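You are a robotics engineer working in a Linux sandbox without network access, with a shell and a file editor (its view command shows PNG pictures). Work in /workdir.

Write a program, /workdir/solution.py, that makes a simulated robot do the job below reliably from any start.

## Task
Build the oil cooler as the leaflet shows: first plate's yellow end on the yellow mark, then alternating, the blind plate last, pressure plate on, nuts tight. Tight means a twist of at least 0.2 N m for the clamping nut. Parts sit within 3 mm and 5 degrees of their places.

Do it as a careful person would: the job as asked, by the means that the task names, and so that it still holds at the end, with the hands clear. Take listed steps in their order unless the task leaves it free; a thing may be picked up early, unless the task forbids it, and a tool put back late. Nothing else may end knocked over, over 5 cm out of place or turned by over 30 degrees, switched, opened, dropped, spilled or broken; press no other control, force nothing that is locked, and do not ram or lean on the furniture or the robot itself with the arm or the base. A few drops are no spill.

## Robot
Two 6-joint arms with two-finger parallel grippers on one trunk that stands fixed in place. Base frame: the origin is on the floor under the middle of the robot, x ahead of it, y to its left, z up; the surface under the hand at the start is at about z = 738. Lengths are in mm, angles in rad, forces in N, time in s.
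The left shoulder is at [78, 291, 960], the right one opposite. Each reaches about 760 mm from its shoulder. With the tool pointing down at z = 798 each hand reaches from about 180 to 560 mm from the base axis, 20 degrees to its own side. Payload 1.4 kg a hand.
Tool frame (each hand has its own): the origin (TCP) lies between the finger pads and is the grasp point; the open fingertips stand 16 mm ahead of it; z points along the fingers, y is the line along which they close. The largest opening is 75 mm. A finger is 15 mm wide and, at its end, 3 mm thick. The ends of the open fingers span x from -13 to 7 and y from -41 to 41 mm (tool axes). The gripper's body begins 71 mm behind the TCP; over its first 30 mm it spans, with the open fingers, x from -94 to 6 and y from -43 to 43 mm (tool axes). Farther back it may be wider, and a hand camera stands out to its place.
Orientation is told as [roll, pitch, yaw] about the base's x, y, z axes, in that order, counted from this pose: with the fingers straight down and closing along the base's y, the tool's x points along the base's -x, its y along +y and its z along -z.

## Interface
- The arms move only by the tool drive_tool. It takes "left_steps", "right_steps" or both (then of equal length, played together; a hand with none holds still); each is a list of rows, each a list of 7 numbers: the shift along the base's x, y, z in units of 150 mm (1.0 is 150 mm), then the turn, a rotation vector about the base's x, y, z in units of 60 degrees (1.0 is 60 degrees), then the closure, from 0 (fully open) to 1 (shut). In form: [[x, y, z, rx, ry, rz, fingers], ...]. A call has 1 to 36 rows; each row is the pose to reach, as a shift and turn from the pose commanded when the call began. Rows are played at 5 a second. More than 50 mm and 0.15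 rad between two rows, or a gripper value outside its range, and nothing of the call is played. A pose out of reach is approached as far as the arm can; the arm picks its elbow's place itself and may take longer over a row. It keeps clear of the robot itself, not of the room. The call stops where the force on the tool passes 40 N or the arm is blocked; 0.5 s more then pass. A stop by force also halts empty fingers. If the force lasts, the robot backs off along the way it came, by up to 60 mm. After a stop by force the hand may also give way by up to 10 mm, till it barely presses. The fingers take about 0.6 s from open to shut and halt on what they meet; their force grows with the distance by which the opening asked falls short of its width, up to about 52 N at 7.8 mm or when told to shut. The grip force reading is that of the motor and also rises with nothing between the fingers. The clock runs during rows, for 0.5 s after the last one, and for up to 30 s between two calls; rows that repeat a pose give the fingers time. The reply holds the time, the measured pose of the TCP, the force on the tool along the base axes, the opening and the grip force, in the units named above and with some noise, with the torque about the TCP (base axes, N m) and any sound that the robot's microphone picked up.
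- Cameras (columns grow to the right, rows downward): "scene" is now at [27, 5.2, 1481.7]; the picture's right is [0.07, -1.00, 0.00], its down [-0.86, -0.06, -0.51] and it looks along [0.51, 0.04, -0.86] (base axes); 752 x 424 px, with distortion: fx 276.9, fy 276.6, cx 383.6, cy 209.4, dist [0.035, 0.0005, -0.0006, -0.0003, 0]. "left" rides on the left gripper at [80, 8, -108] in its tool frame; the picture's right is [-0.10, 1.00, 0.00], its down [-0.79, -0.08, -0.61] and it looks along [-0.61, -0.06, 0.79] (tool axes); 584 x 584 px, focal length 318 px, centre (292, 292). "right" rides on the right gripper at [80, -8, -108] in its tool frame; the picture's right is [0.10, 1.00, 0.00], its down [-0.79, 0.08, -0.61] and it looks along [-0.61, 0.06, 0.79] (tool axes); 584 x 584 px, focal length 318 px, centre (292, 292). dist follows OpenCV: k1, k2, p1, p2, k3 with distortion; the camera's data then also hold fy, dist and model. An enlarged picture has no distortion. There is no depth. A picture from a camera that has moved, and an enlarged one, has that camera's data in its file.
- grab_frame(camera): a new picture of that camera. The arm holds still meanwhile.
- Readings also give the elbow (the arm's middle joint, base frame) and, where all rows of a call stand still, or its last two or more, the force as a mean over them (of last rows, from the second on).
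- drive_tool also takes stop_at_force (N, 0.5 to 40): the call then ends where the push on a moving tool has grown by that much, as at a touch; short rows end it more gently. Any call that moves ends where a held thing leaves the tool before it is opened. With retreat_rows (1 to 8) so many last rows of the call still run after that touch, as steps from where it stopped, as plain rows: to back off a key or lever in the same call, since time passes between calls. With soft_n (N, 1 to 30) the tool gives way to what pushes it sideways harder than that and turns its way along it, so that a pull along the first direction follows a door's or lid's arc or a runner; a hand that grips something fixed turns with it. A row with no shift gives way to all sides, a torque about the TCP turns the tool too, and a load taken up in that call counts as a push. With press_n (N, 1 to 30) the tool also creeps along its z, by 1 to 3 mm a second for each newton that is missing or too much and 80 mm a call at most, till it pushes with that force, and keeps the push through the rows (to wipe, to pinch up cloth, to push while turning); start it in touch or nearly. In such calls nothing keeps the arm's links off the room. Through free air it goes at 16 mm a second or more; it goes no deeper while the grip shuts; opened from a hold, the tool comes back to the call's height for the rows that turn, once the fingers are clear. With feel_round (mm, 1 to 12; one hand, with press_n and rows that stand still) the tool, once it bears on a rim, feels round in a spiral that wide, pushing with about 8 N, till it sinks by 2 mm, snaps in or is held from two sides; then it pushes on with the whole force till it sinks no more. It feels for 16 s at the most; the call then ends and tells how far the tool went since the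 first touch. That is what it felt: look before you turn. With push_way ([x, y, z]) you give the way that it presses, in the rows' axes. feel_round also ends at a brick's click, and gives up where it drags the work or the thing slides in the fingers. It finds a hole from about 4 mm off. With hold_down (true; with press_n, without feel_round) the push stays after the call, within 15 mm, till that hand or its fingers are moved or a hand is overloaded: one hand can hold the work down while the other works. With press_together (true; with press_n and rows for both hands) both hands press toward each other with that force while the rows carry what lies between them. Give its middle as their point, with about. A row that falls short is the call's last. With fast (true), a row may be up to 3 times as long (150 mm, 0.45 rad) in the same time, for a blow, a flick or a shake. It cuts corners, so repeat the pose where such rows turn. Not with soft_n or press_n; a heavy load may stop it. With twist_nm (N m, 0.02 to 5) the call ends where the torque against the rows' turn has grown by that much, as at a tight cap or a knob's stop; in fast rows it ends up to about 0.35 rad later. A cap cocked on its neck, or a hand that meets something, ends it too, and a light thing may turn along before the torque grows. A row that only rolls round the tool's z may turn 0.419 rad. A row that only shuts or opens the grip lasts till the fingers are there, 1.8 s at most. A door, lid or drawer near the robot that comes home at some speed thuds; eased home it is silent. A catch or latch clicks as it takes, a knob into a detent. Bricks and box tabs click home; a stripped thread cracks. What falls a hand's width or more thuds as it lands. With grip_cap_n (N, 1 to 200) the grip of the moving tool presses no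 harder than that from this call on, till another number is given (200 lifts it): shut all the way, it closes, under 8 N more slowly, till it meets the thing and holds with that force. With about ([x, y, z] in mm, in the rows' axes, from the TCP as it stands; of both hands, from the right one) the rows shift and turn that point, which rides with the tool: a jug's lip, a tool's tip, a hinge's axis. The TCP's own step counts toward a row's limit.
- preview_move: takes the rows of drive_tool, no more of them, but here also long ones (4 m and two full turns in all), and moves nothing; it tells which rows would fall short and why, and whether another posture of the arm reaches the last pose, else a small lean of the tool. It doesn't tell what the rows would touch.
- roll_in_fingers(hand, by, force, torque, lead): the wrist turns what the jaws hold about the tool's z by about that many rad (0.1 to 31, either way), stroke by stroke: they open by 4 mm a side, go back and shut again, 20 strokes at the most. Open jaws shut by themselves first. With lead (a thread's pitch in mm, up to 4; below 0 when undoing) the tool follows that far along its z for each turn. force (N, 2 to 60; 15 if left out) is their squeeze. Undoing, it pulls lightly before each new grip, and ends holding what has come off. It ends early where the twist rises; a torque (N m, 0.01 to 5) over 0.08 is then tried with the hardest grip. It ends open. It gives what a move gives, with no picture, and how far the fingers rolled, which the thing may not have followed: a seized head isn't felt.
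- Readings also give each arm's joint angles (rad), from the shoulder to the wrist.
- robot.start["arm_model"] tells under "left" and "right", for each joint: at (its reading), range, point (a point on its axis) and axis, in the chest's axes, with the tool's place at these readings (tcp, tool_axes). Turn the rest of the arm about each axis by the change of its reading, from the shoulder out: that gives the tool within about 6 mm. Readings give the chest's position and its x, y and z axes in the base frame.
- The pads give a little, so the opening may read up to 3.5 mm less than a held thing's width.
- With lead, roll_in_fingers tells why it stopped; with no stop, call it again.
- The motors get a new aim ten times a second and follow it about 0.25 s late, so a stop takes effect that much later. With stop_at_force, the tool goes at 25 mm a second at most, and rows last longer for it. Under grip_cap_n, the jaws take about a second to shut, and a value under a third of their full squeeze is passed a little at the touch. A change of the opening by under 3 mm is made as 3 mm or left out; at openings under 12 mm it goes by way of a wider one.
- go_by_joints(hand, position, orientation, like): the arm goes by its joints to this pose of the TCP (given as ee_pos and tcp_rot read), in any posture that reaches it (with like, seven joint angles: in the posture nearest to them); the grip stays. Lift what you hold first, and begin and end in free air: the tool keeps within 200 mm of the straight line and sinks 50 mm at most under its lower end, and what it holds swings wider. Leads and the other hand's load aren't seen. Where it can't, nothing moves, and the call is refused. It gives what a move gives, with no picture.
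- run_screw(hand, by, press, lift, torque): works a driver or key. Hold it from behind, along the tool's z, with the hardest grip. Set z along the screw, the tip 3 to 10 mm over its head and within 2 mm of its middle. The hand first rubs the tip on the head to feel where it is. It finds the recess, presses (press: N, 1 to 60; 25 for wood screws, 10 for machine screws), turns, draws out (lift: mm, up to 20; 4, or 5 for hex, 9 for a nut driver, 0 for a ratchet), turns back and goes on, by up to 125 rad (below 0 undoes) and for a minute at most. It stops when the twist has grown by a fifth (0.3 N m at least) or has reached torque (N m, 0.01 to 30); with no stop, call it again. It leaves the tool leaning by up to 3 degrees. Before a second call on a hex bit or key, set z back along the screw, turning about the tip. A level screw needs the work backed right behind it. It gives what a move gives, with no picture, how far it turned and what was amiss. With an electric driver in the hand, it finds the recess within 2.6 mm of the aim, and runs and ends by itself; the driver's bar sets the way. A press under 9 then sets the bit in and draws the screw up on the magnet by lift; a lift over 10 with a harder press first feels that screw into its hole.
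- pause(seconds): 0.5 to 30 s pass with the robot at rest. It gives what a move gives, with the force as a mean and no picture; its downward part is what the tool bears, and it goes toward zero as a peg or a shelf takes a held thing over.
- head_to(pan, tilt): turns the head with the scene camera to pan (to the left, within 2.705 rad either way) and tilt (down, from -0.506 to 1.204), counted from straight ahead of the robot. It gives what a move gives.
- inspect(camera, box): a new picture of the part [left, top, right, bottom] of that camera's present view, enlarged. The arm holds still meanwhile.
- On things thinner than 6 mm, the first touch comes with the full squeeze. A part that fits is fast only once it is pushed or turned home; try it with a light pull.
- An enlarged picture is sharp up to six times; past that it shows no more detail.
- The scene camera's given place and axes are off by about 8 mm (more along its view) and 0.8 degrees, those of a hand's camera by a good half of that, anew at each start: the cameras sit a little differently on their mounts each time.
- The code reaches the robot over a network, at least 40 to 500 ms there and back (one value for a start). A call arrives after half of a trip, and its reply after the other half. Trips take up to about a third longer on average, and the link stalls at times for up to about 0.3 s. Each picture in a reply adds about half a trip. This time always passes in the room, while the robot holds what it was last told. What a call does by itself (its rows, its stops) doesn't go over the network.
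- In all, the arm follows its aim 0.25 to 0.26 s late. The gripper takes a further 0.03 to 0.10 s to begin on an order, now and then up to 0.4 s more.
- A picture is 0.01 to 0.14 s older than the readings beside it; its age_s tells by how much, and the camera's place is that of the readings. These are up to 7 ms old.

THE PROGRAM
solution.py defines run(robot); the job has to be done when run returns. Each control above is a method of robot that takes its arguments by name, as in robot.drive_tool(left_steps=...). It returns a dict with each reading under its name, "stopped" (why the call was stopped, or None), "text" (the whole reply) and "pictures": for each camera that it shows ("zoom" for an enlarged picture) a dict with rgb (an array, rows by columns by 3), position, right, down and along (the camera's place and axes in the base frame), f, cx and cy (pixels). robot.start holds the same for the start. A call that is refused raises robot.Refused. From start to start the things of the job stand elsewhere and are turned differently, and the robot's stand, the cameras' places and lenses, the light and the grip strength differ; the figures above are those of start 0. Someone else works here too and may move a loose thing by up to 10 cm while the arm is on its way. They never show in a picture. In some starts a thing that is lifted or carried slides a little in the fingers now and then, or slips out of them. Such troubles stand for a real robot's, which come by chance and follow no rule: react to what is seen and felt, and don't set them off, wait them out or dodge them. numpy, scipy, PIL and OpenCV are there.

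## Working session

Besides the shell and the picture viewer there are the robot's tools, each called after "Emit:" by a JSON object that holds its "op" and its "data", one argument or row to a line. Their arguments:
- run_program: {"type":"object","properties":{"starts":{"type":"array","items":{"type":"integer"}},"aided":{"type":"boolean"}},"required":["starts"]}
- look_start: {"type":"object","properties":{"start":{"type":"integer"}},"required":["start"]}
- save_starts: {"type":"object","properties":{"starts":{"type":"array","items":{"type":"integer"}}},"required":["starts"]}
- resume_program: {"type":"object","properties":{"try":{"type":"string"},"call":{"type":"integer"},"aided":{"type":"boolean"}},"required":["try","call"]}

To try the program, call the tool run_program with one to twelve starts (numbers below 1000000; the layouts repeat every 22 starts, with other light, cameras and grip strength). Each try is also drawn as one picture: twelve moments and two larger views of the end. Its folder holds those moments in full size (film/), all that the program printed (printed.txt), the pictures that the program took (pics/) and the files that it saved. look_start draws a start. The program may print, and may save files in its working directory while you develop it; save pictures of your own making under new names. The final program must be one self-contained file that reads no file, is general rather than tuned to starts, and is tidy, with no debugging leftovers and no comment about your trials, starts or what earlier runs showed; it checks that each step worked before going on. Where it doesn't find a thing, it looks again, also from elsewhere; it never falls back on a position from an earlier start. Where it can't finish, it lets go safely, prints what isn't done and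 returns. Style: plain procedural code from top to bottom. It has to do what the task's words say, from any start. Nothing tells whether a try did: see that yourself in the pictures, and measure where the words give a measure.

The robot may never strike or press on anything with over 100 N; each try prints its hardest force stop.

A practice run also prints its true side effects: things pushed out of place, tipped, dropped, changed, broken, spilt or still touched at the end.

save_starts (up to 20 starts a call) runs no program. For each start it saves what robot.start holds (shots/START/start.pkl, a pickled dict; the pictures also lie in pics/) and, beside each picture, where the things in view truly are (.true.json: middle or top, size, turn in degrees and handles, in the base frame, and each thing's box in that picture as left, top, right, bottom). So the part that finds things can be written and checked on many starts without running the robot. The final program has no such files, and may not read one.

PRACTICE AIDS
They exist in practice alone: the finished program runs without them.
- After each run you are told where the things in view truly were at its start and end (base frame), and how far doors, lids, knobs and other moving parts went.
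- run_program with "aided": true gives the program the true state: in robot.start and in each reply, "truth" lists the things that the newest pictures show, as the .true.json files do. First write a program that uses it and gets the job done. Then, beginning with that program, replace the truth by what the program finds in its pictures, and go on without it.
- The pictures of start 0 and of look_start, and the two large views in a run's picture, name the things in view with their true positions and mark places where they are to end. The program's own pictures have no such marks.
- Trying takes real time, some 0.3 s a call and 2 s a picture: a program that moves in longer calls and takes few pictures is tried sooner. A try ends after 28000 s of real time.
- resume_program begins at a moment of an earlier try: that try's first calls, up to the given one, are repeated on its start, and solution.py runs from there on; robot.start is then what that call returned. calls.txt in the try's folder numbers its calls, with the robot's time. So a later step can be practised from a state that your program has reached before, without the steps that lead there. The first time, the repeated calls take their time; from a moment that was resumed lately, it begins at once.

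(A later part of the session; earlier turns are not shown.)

View /workdir/dev/a.png

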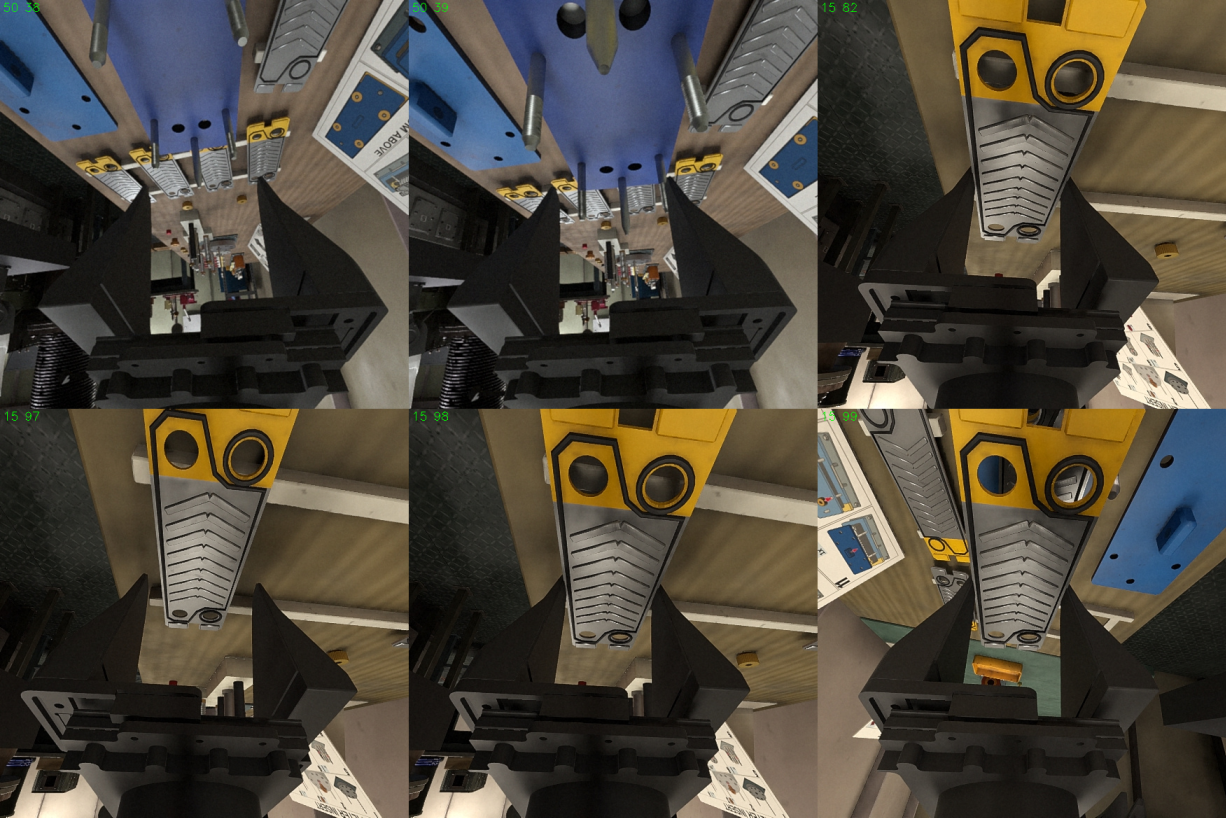

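```bash
cd /workdir && cat src/b_vision.py
```

```text
# ---------------------------------------------------------------- edge models of the parts

BLUE, YELLOW, LINE, DARK, ANY = range(5)    # what lies on the inner side of an edge


def stroke(points, kind, z=0.0, wall=0, step=4.0):
    """Samples along a polyline with its inside on the left: place, direction, kind, whether a wall drops from it."""
    points = np.array([list(p) + [z] * (3 - len(p)) for p in points], float)
    rows = []
    for a, b in zip(points[:-1], points[1:]):
        n = max(1, int(norm(b - a) / step))
        rows += [[*(a + (b - a) * (i + 0.5) / n), *unit(b - a), kind, wall] for i in range(n)]
    return np.array(rows)


def circle(x, y, z, radius, kind, n=12, way=1, wall=0):
    angles = np.arange(n) * 2 * np.pi / n
    return np.array([[x + radius * c, y + radius * s, z, -s * way, c * way, 0, kind, wall]
                     for c, s in zip(np.cos(angles), np.sin(angles))])


def shape(edges, posts=(), boxes=()):
    """A model: edge samples, round posts (x, y, profile by radius and height) and boxes that hide things."""
    return dict(edges=np.vstack(edges), posts=posts, boxes=boxes)


def base_shape(top=None, with_top=True):
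    """The cooler's base. A top part, given as (kind, pose), hides what is under it and may lend its own edges."""
    edges = [stroke([(84, 50), (-105, 50), (-110, 45), (-110, -45), (-105, -50), (84, -50)], BLUE, wall=1, step=5),
             stroke([(84, -50), (84, 50)], BLUE),
             stroke([(84, -50), (110, -50), (110, 50), (84, 50)], YELLOW, wall=1)]
    edges += [circle(x, y, PIN_HEIGHT, 1.5, ANY, 6) for x, y in PINS]
    edges += [circle(x, y, STUD_HEIGHT, 2.15, ANY, 6) for x, y in STUDS]
    posts = [(x, y, [(4.4, 20), (4.4, 52), (1.5, PIN_HEIGHT)]) for x, y in PINS]
    posts += [(x, y, [(4, 25), (4, 53), (2.15, STUD_HEIGHT)]) for x, y in STUDS]
    if top is None:
        return shape(edges + [circle(x, y, 0, 7.2, BLUE, 10, -1) for x in (67, -67) for y in (14.5, -14.5)], posts)
    kind, T = top
    if with_top:
        own = SHAPES["fitted cover" if kind == "cover" else kind]["edges"]
        edges.append(np.c_[apply(T, own[:, :3]), own[:, 3:6] @ T[:3, :3].T, own[:, 6:]])
    (low, high), *handle = BODIES[kind]
    boxes = [((*low[:2], -1), (*high[:2], T[2, 3] - 1.5))] + [np.add(box, [0, 0, T[2, 3]]) for box in handle]
    boxes += [((x - 12, y - 12, 0), (x + 12, y + 12, STUD_HEIGHT + 5)) for x, y in world["studs taken"]]
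    return shape(edges, posts, boxes)


def plate_shape():
    gasket = [(0, -26), (53.3, -26), (53.3, -8), (60.3, -1), (79.5, 6), (79.5, 20), (74, 26), (0, 26)]
    end = [(78, -29), (91, -29), (95, -25), (95, -5.4), (83.6, -5.4), (83.6, 5.4), (95, 5.4), (95, 25), (91, 29),
           (78, 29)]
    return shape([stroke(gasket, LINE, 0.8), stroke([(-x, y) for x, y in gasket], LINE, 0.8),
                  circle(67, -14.5, 0.8, 9.7, LINE, 16), circle(-67, -14.5, 0.8, 9.7, LINE, 16),
                  stroke([(56, 24), (56, -3)], YELLOW), stroke([(56, -29)] + end + [(56, 29)], YELLOW, wall=1),
                  stroke([(-x, -y) for x, y in end], ANY, wall=1)])


def cover_shape(fitted):
    """The pressure plate. Once it is fitted, its holes are filled and its lower rim stands out."""
    rims = [s * np.array([(-103, -48), (103, -48), (107, -44), (107, 44), (103, 48)]) for s in (1, -1)]
    edges = [stroke(rim, BLUE, wall=1, step=5) for rim in rims]
    if fitted:
        return shape(edges + [stroke(1.001 * rim, ANY, -COVER_THICKNESS, step=5) for rim in rims])
    edges += [circle(x, y, 0, 4.85, BLUE, way=-1) for x, y in PINS]
    return shape(edges + [circle(x, y, 0, 4.4, BLUE, way=-1) for x, y in STUDS])


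def nut_shape(pic, T):
    """A nut at T as this picture shows it: the outlines of its knurl and collar, and the face that is in view."""
    eye, edges = apply(inv(T), pic["pose"][:3, 3]), []
    for radius, end in ((KNURL_RADIUS, 0), (COLLAR_RADIUS, -NUT_HEIGHT)):
        rims = np.vstack([circle(0, 0, z, radius, ANY, int(3 * radius))[:, :3] for z in (end, -KNURL_HEIGHT)])
        hull = cv2.convexHull(np.float32(project(pic, T, rims)), returnPoints=False).ravel()
        edges.append(stroke(rims[np.r_[hull, hull[0]]], ANY, step=2))
    if eye[2] > -KNURL_HEIGHT:
        collar = edges[1][:, :3]
        passing = collar - (eye - collar) * (KNURL_HEIGHT + collar[:, 2:]) / (eye - collar)[:, 2:]
        edges[1] = edges[1][norm(passing[:, :2], axis=1) > KNURL_RADIUS + 2]
    if abs(unit(eye)[2]) > 0.2:
        way, face, mouth = (1, 0, 0) if eye[2] > 0 else (-1, -KNURL_HEIGHT, 1 - NUT_HEIGHT)
        rim = circle(0, 0, face, KNURL_RADIUS, ANY, 38)
        edges += [rim[rim[:, :2] @ unit(eye[:2]) > 2], circle(0, 0, mouth, 4.2, DARK, 24, way)]
    return shape(edges)


def finger_shape(opening):
    """The outline of both fingers as their own camera sees it, in the tool's frame."""
    rim = [(-31, 0, -22.3), (-25, 0, -12.3), (-18, 0, -2.3), (-10, 0, 7.7), (-3, 0, 14), (7, 0, 14), (7, 1.7, 14),
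           (7, 6, -12.3), (7, 17.5, -42.3)]
    return shape([stroke([(x, s * (opening / 2 + y), z) for x, y, z in rim][::-s], DARK, step=1.5) for s in (1, -1)])


SHAPES = {"plate": plate_shape(), "cover": cover_shape(False), "fitted cover": cover_shape(True),
          "bore": shape([circle(0, 0, 0, 4.3, DARK, 48)])}


# ---------------------------------------------------------------- fitting models to pictures

def pixels(pic, points):
    """Where points, given in the camera's frame, lie in the picture."""
    return points[..., :2] / np.maximum(points[..., 2:], 1.0) * pic["f"] + [pic["cx"] - 0.5, pic["cy"] - 0.5]


def project(pic, T, points):
    return pixels(pic, apply(inv(pic["pose"]) @ T, points))


def sample(image, at):
    at = at.astype(np.float32)
    return cv2.remap(image, at[..., 0], at[..., 1], cv2.INTER_LINEAR, borderMode=cv2.BORDER_REPLICATE)


def camera_pose(picture):
    axes = np.stack([picture["right"], picture["down"], picture["along"]], 1)
    return pose(picture["position"], Rotation.from_matrix(axes).as_matrix())


def prepare(picture, T):
    """A picture taken from the pose T, with a mask of the pixels that can be used."""
    free = np.zeros(picture["rgb"].shape[:2], np.uint8)
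    free[2:-2, 2:-2] = 1
    return dict(picture, pose=T, free=free, image=cv2.GaussianBlur(picture["rgb"].astype(np.float32), (0, 0), 0.6))


def mask_out(pic, T, points):
    """The picture without what a convex body at T hides."""
    hull = cv2.convexHull(np.clip(project(pic, T, points), -5000, 5000).round().astype(np.int32))
    free = cv2.fillConvexPoly(pic["free"].copy(), hull, 0)
    return dict(pic, free=cv2.polylines(free, [hull], True, 0, 6))


def mask_gripper(pic, tool, opening):
    for s in (1, -1):
        for part in ([(6, 0, TIP), (6, 2, TIP), (-5, 0, TIP), (-12, 0, 6), (6, 6, -14), (-27, 0, -14)],
                     [(6, 6, -14), (6, 0, -14), (-27, 0, -14), (6, 27, -56), (6, 0, -56), (-60, 0, -50)]):
            pic = mask_out(pic, tool, [(x, s * (opening / 2 + y), z) for x, y, z in part])
    return mask_out(pic, tool, corners((-94, -68, -110), (10, 68, -54)))


def visible_edges(model, eye):
    rows = [model["edges"]]
    for x, y, profile in model["posts"]:
        side = unit(np.array([y - eye[1], eye[0] - x]))
        rows += [stroke([(*((x, y) + s * radius * side), z) for radius, z in profile], ANY, step=3) for s in (1, -1)]
    edges = np.vstack(rows)
    for box in model["boxes"]:
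        ray = unit(eye - edges[:, :3]) + 1e-9
        near, far = np.sort([(corner - edges[:, :3]) / ray for corner in np.array(box)], axis=0)
        edges = edges[far.min(1) < np.maximum(near.max(1), 0)]
    return edges


def match(pic, model, T, reach):
    """For the samples of a model at T (camera frame): place, normal, nearest fitting edge pixel and its weight."""
    eye = inv(T)[:3, 3]
    edges = visible_edges(model, eye)
    at = pixels(pic, apply(T, edges[:, :3]))
    seen = sample(pic["free"], at[None])[0] > 0
    if seen.sum() < max(20, 0.2 * len(edges)):
        return None
    edges, at = edges[seen], at[seen]
    points, way, kind = edges[:, :3], edges[:, 3:6], edges[:, 6]
    outward = np.cross(way, [0, 0, 1.0])
    along = pixels(pic, apply(T, points + way)) - at
    normal = unit(along)[:, ::-1] * [-1, 1]
    width = np.abs(np.sum((pixels(pic, apply(T, points + outward)) - at) * normal, 1))
    across = np.where(kind == LINE, np.maximum(1.7 * width + 0.3, 1.3), 1.0)[:, None, None] * normal[:, None]
    steps = np.arange(-reach - 0.5, reach + 0.6, 0.5)
    line = at[:, None] + steps[:, None] * normal[:, None]
    inner, middle, outer = [sum(sample(pic["image"], line + k * across + j * along[:, None]) for j in (-0.7, 0, 0.7)) / 3
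                            for k in (-1, 0, 1)]
    change = inner - outer
    bluer = change[..., 2] - change[..., 0]
    walled = ((edges[:, 7] > 0) & (np.sum(outward * unit(eye - points), 1) > 0.08))[:, None]
    contrast = np.choose(kind.astype(int)[:, None], [
        np.where(walled, change[..., 2], bluer), np.where(walled, change[..., 0], -bluer),
        np.minimum(inner.max(2), outer.max(2)) - middle.max(2), -change.mean(2), norm(change, axis=2) / 1.7])
    contrast = contrast / (middle.mean((1, 2))[:, None] + 15)
    a, b, c = contrast[:, :-2], contrast[:, 1:-1], contrast[:, 2:]
    merit = np.where((b >= a) & (b > c) & (b > 0.04), b / (np.abs(b) + 0.3), 0) * np.exp(-(steps[1:-1] / reach) ** 2)
    best = np.arange(len(edges)), merit.argmax(1)
    a, b, c, found = a[best], b[best], c[best], merit[best] > 0
    offset = steps[1:-1][best[1]] + np.where(found, 0.25 * (c - a) / np.maximum(2 * b - a - c, 1e-6), 0)
    return points, normal, at + normal * offset[:, None], found * np.clip(b / 0.15, 0, 1)


def fit(pic, model, guess, slack, reaches=(12, 8, 5, 3, 2, 2)):
    """Pulls a model from its guessed pose onto the picture's edges; gives its pose and the share of edges found."""
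    first = T = inv(pic["pose"]) @ guess
    prior = np.diag(1 / np.square(slack))
    for reach in reaches:
        matched = match(pic, model, T, reach)
        if matched is None:
            return guess, 0.0
        points, normal, found, weight = matched
        for _ in range(4):
            P = apply(T, points)
            miss = np.sum((found - pixels(pic, P)) * normal, 1)
            slope = np.c_[normal, -np.sum(normal * P[:, :2], 1) / P[:, 2]] * pic["f"] / P[:, 2:] @ T[:3, :3]
            J = np.c_[slope, np.cross(points, slope)]
            w = weight / (1 + (miss / (0.35 * reach)) ** 2) ** 2 / (0.5 * reach) ** 2
            T = nudge(T, np.linalg.solve(J.T @ (J * w[:, None]) + prior, J.T @ (w * miss) + prior @ gap(T, first)))
    return pic["pose"] @ T, float(np.mean(weight * (np.abs(miss) < 0.5 * reaches[-1])))


def best_fit(pic, model, guesses, slack, reaches=(12, 8, 5, 3, 2, 2)):
    """The best of the fits from several guesses; it stops at the first one that is beyond doubt."""
    best = None, -1.0
    for guess in guesses:
        best = max(best, fit(pic, model, guess, slack, reaches), key=lambda result: result[1])
        if best[1] > 0.85:
            break
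    return best


def along_sight(pic, T, height):
    """T moved along the line of sight until it lies that much higher."""
    sight = pic["pose"][:3, 3] - T[:3, 3]
    return pose(sight * height / sight[2]) @ T


def from_above(pic, T, half, scale):
    """The picture laid onto the plane z = 0 of T, rows along y and columns along x, and which of it is in view."""
    x, y = np.meshgrid(*[np.arange(-int(h / scale), int(h / scale) + 1) * scale for h in half])
    at = project(pic, T, np.dstack([x, y, 0 * x]))
    blur = 0.4 * scale * pic["f"] / norm(T[:3, 3] - pic["pose"][:3, 3])
    return sample(cv2.GaussianBlur(pic["image"], (0, 0), blur), at), sample(pic["free"], at)


def peaks(score, scale, count, apart):
    """The highest separate cells of a map from above, and their shifts from its middle."""
    score, found = score.astype(np.float32), []
    while len(found) < count and score.max() > 0:
        row, col = np.unravel_index(score.argmax(), score.shape)
        found.append(((row, col), [(col - score.shape[1] // 2) * scale, (row - score.shape[0] // 2) * scale, 0]))
        cv2.circle(score, (int(col), int(row)), int(apart / scale), 0, -1)
    return found


def search(pic, model, T, radius, turns, count=1, scale=1.5):
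    """The likeliest poses of a flat part in the plane of T, within radius (x, y) of it and at the given turns."""
    size = int(125 / scale)
    top, free = from_above(pic, T, np.add(radius, 125), scale)
    level = cv2.GaussianBlur(top.mean(2), (0, 0), 5) + 15
    gy, gx = np.gradient(cv2.GaussianBlur(top[..., 2] - top[..., 0], (0, 0), 0.7)) / level
    strength = np.hypot(gx, gy) + 0.1
    line = cv2.morphologyEx(top.max(2), cv2.MORPH_BLACKHAT, np.ones((5, 5))) / level
    line = line / (line + 0.3)
    maps = [cv2.GaussianBlur((m * free).astype(np.float32), (0, 0), 1.3)
            for m in (gx / strength, gy / strength, 2 * (line - cv2.GaussianBlur(line, (0, 0), 4)))]
    edges = model["edges"][model["edges"][:, 6] != ANY]
    sign = (edges[:, 6] == BLUE) * 1.0 - (edges[:, 6] == YELLOW)
    scores = []
    for turn in turns:
        points, way = edges[:, :3] @ rz(turn).T, edges[:, 3:6] @ rz(turn).T
        cells = tuple(np.round(points[:, 1::-1] / scale).astype(int).T + size)
        total = 0
        for image, weight in zip(maps, (-way[:, 1] * sign, way[:, 0] * sign, edges[:, 6] == LINE)):
            if weight.any():
                stamp = np.zeros((2 * size + 1, 2 * size + 1), np.float32)
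                np.add.at(stamp, cells, weight)
                total = total + cv2.matchTemplate(image, stamp, cv2.TM_CCORR)
        scores.append(total)
    which = np.argmax(scores, 0)
    return [T @ pose(shift, rz(turns[which[cell]])) for cell, shift in peaks(np.max(scores, 0), scale, count, 30)]


def search_bores(pic, T, radius, count):
    """Places in the plane of T where an even, brass-coloured ring surrounds a black hole."""
    top, free = from_above(pic, T, np.add(radius, 12), 1.0)
    distance = np.hypot(*np.mgrid[-12:13, -12:13])

    def mean(image, low, high):
        band = ((distance >= low) & (distance <= high)).astype(np.float32)
        return cv2.filter2D(image, -1, band / band.sum())

    ring = mean(top, 6.5, 10.5)
    spread = np.sqrt(np.maximum(mean(top ** 2, 6.5, 10.5) - ring ** 2, 0).sum(2))
    score = 0.7 - (mean(top[..., 0], 0, 2.5) + 1.5 * spread + 3) / (ring[..., 0] + 3)
    score *= (ring[..., 2] < 0.75 * ring[..., 0]) & (mean(free.astype(np.float32), 0, 10.5) > 0.9)
    return [T @ pose(shift) for _, shift in peaks(score, 1.0, count, 20)]


def search_brass(pic, T, radius, count):
    """Places in the plane of T of patches as small as a nut that are more strongly coloured than their surroundings."""
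    size = KNURL_RADIUS * pic["f"] / norm(T[:3, 3] - pic["pose"][:3, 3])
    red, _, blue = cv2.split(cv2.GaussianBlur(pic["image"], (0, 0), 0.1 * size))
    patches = cv2.morphologyEx((red - blue) / (red + blue + 10), cv2.MORPH_TOPHAT, np.ones((int(3 * size),) * 2))
    score, free = from_above(dict(pic, image=cv2.GaussianBlur(patches, (0, 0), 0.55 * size)), T, radius, 1.0)
    summits = score == cv2.dilate(score, np.ones((9, 9)))
    return [T @ pose(shift) for _, shift in peaks((score - 0.03) * summits * free, 1.0, count, 15)]


def find_nut(pic, around, radius):
    """A nut that lies as the pose `around` does, within a radius of it: its pose and the quality of the fit.

    Its outline has to follow edges and to enclose brass, since the glints on the knurl make stronger edges still."""
    if "traits" not in pic:
        logs = np.log(pic["image"] + 15)
        gy, gx = np.gradient(logs, axis=(0, 1))
        slopes = ((gx + 1j * gy) ** 2).sum(2) / ((gx ** 2 + gy ** 2).sum(2) + 0.01) * pic["free"]
        pic["traits"] = cv2.GaussianBlur(np.dstack([slopes.real, slopes.imag, logs[..., 1] - logs[..., 2]]), (0, 0), 1)
    edges, steps = nut_shape(pic, around)["edges"], np.arange(-radius, radius + 0.1, 0.8)
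    shifts = np.array(list(itertools.product(steps, steps, (0,))))
    c, s = unit(project(pic, around, edges[:, :3] + edges[:, 3:6]) - project(pic, around, edges[:, :3])).T
    at = project(pic, pose(), apply(around, edges[:, :3]) + shifts[:, None])
    rim = at[:, cv2.convexHull(np.float32(at[0]), returnPoints=False).ravel()]
    inward = 0.12 * (rim.mean(1, keepdims=True) - rim)
    on, inside, outside = [sample(pic["traits"], places) for places in (at, rim + inward, rim - inward)]
    aligned = on[..., 0] * (s * s - c * c) - on[..., 1] * 2 * c * s
    brassier = np.clip((inside - outside)[..., 2] / 0.25, -1, 1)
    T = pose(shifts[np.argmax(aligned.mean(1) + brassier.mean(1))]) @ around
    slack = [10, 10, 2] + [0.01] * 3 if abs(around[2, 2]) > 0.99 else [3] * 3 + [0.2] * 3
    for reaches in ((4, 3), (3, 2, 2)):
        T, quality = fit(pic, nut_shape(pic, T), T, slack, reaches)
    return T, quality


def is_blind(pic, T):
    """Whether the plate at T lacks the ports that a channel plate has inside its gasket."""
    port, slack = shape([circle(0, 0, 0, 7.2, ANY, 24)]), (0.7, 0.7, 0.1, 0.001, 0.001, 0.001)
    return all(fit(pic, port, T @ pose([x, 14.5, 0]), slack, (3, 2, 2))[1] < 0.6 for x in (67, -67))


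def find_lying(pic, kind, around, radius, turns, count):
    """Plates or covers near the plane of the pose `around`, as (pose, quality)."""
    model, found = SHAPES[kind], []
    for T in search(pic, model, around, radius, turns, count):
        guesses = [along_sight(pic, T, height) for height in (0, 4, -4, -14)]
        flat = best_fit(pic, model, guesses, (20, 20, 6, 0.008, 0.008, 0.1), (8, 5, 3, 2, 2))
        guesses = [flat[0]] + [T @ pose(R=ry(slope)) for slope in (0, 0.15, -0.15)] if flat[1] < 0.85 else []
        leaning = best_fit(pic, model, guesses, (20, 20, 15, 0.2, 0.2, 0.1), (12, 8, 8, 5, 3, 2, 2))
        found.append(leaning if leaning[1] > flat[1] + 0.07 else flat)
    return found
```

```bash
cd /workdir && ls src dev | head -150 && wc -l src/*.py && cat build.sh
```

```text
dev:
a.png
all.png
b.png
bases.pkl
c.png
c.py
cal
cl.py
clutter.png
e1.py
e10.py
e11.py
e12.py
e13.py
e14.py
e15.py
e16.py
e2.py
e3.py
e4.py
e5.py
e6.py
e7.py
e8.py
e9.py
ear.sh
ed.py
ed2.py
ed3.py
ed4.py
ed5.py
exp1.py
exp2.py
exp3.py
exp4.py
exp5.py
geo.pkl
geo.py
h.py
k.py
kin.py
m.py
n.sh
names.py
nuts1.pkl
nutset.py
o.txt
o0.txt
o1.txt
rep.py
show.py
slips.py
src_before_align
src_before_hover
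src_before_low
src_before_nuts
st.py
sum.sh
t1.pkl
t1.py
t10.py
t11.py
t12.py
t13.py
t14.py
t15.py
t16.py
t17.py
t18.py
t19.py
t2.pkl
t2.py
t20.py
t21.py
t22.py
t23.py
t24.py
t25.py
t26.py
t27.py
t28.py
t29.py
t3.py
t30.py
t31.py
t32.py
t33.py
t34.py
t35.py
t36.py
t37.py
t38.py
t39.py
t4.py
t40.py
t41.py
t42.py
t43.py
t44.py
t45.py
t46.py
t47.py
t48.py
t49.py
t5.pkl
t5.py
t50.py
t51.py
t52.py
t53.py
t54.py
t55.py
t56.py
t57.py
t58.py
t59.py
t6.py
t60.py
t61.py
t62.py
t63.py
t64.py
t65.py
t66.py
t67.py
t68.py
t69.py
t7.pkl
t7.py
t70.py
t71.py
t72.py
t73.py
t74.py
t75.py
t76.py
t77.py
t78.py
t79.py
t8.py
t80.py
t81.py
t82.py
t83.py
t84.py
t85.py
t9.pkl
t9.py
  184 src/a_geometry.py
  336 src/b_vision.py
  182 src/c_motion.py
  231 src/d_looking.py
  208 src/e_planning.py
  239 src/f_handling.py
  141 src/g_nuts.py
  118 src/h_job.py
   47 src/z_debug.py
 1686 total
#!/bin/bash
# build.sh [experiment.py] : development build;  build.sh final : clean build
cd /workdir/src
if [ "$1" = final ]; then cat [a-y]_*.py | grep -v '#dbg$' > ../solution.py
else cat [a-y]_*.py $1 z_debug.py > ../solution.py; fi
python -m py_compile ../solution.py; rm -rf ../__pycache__
```

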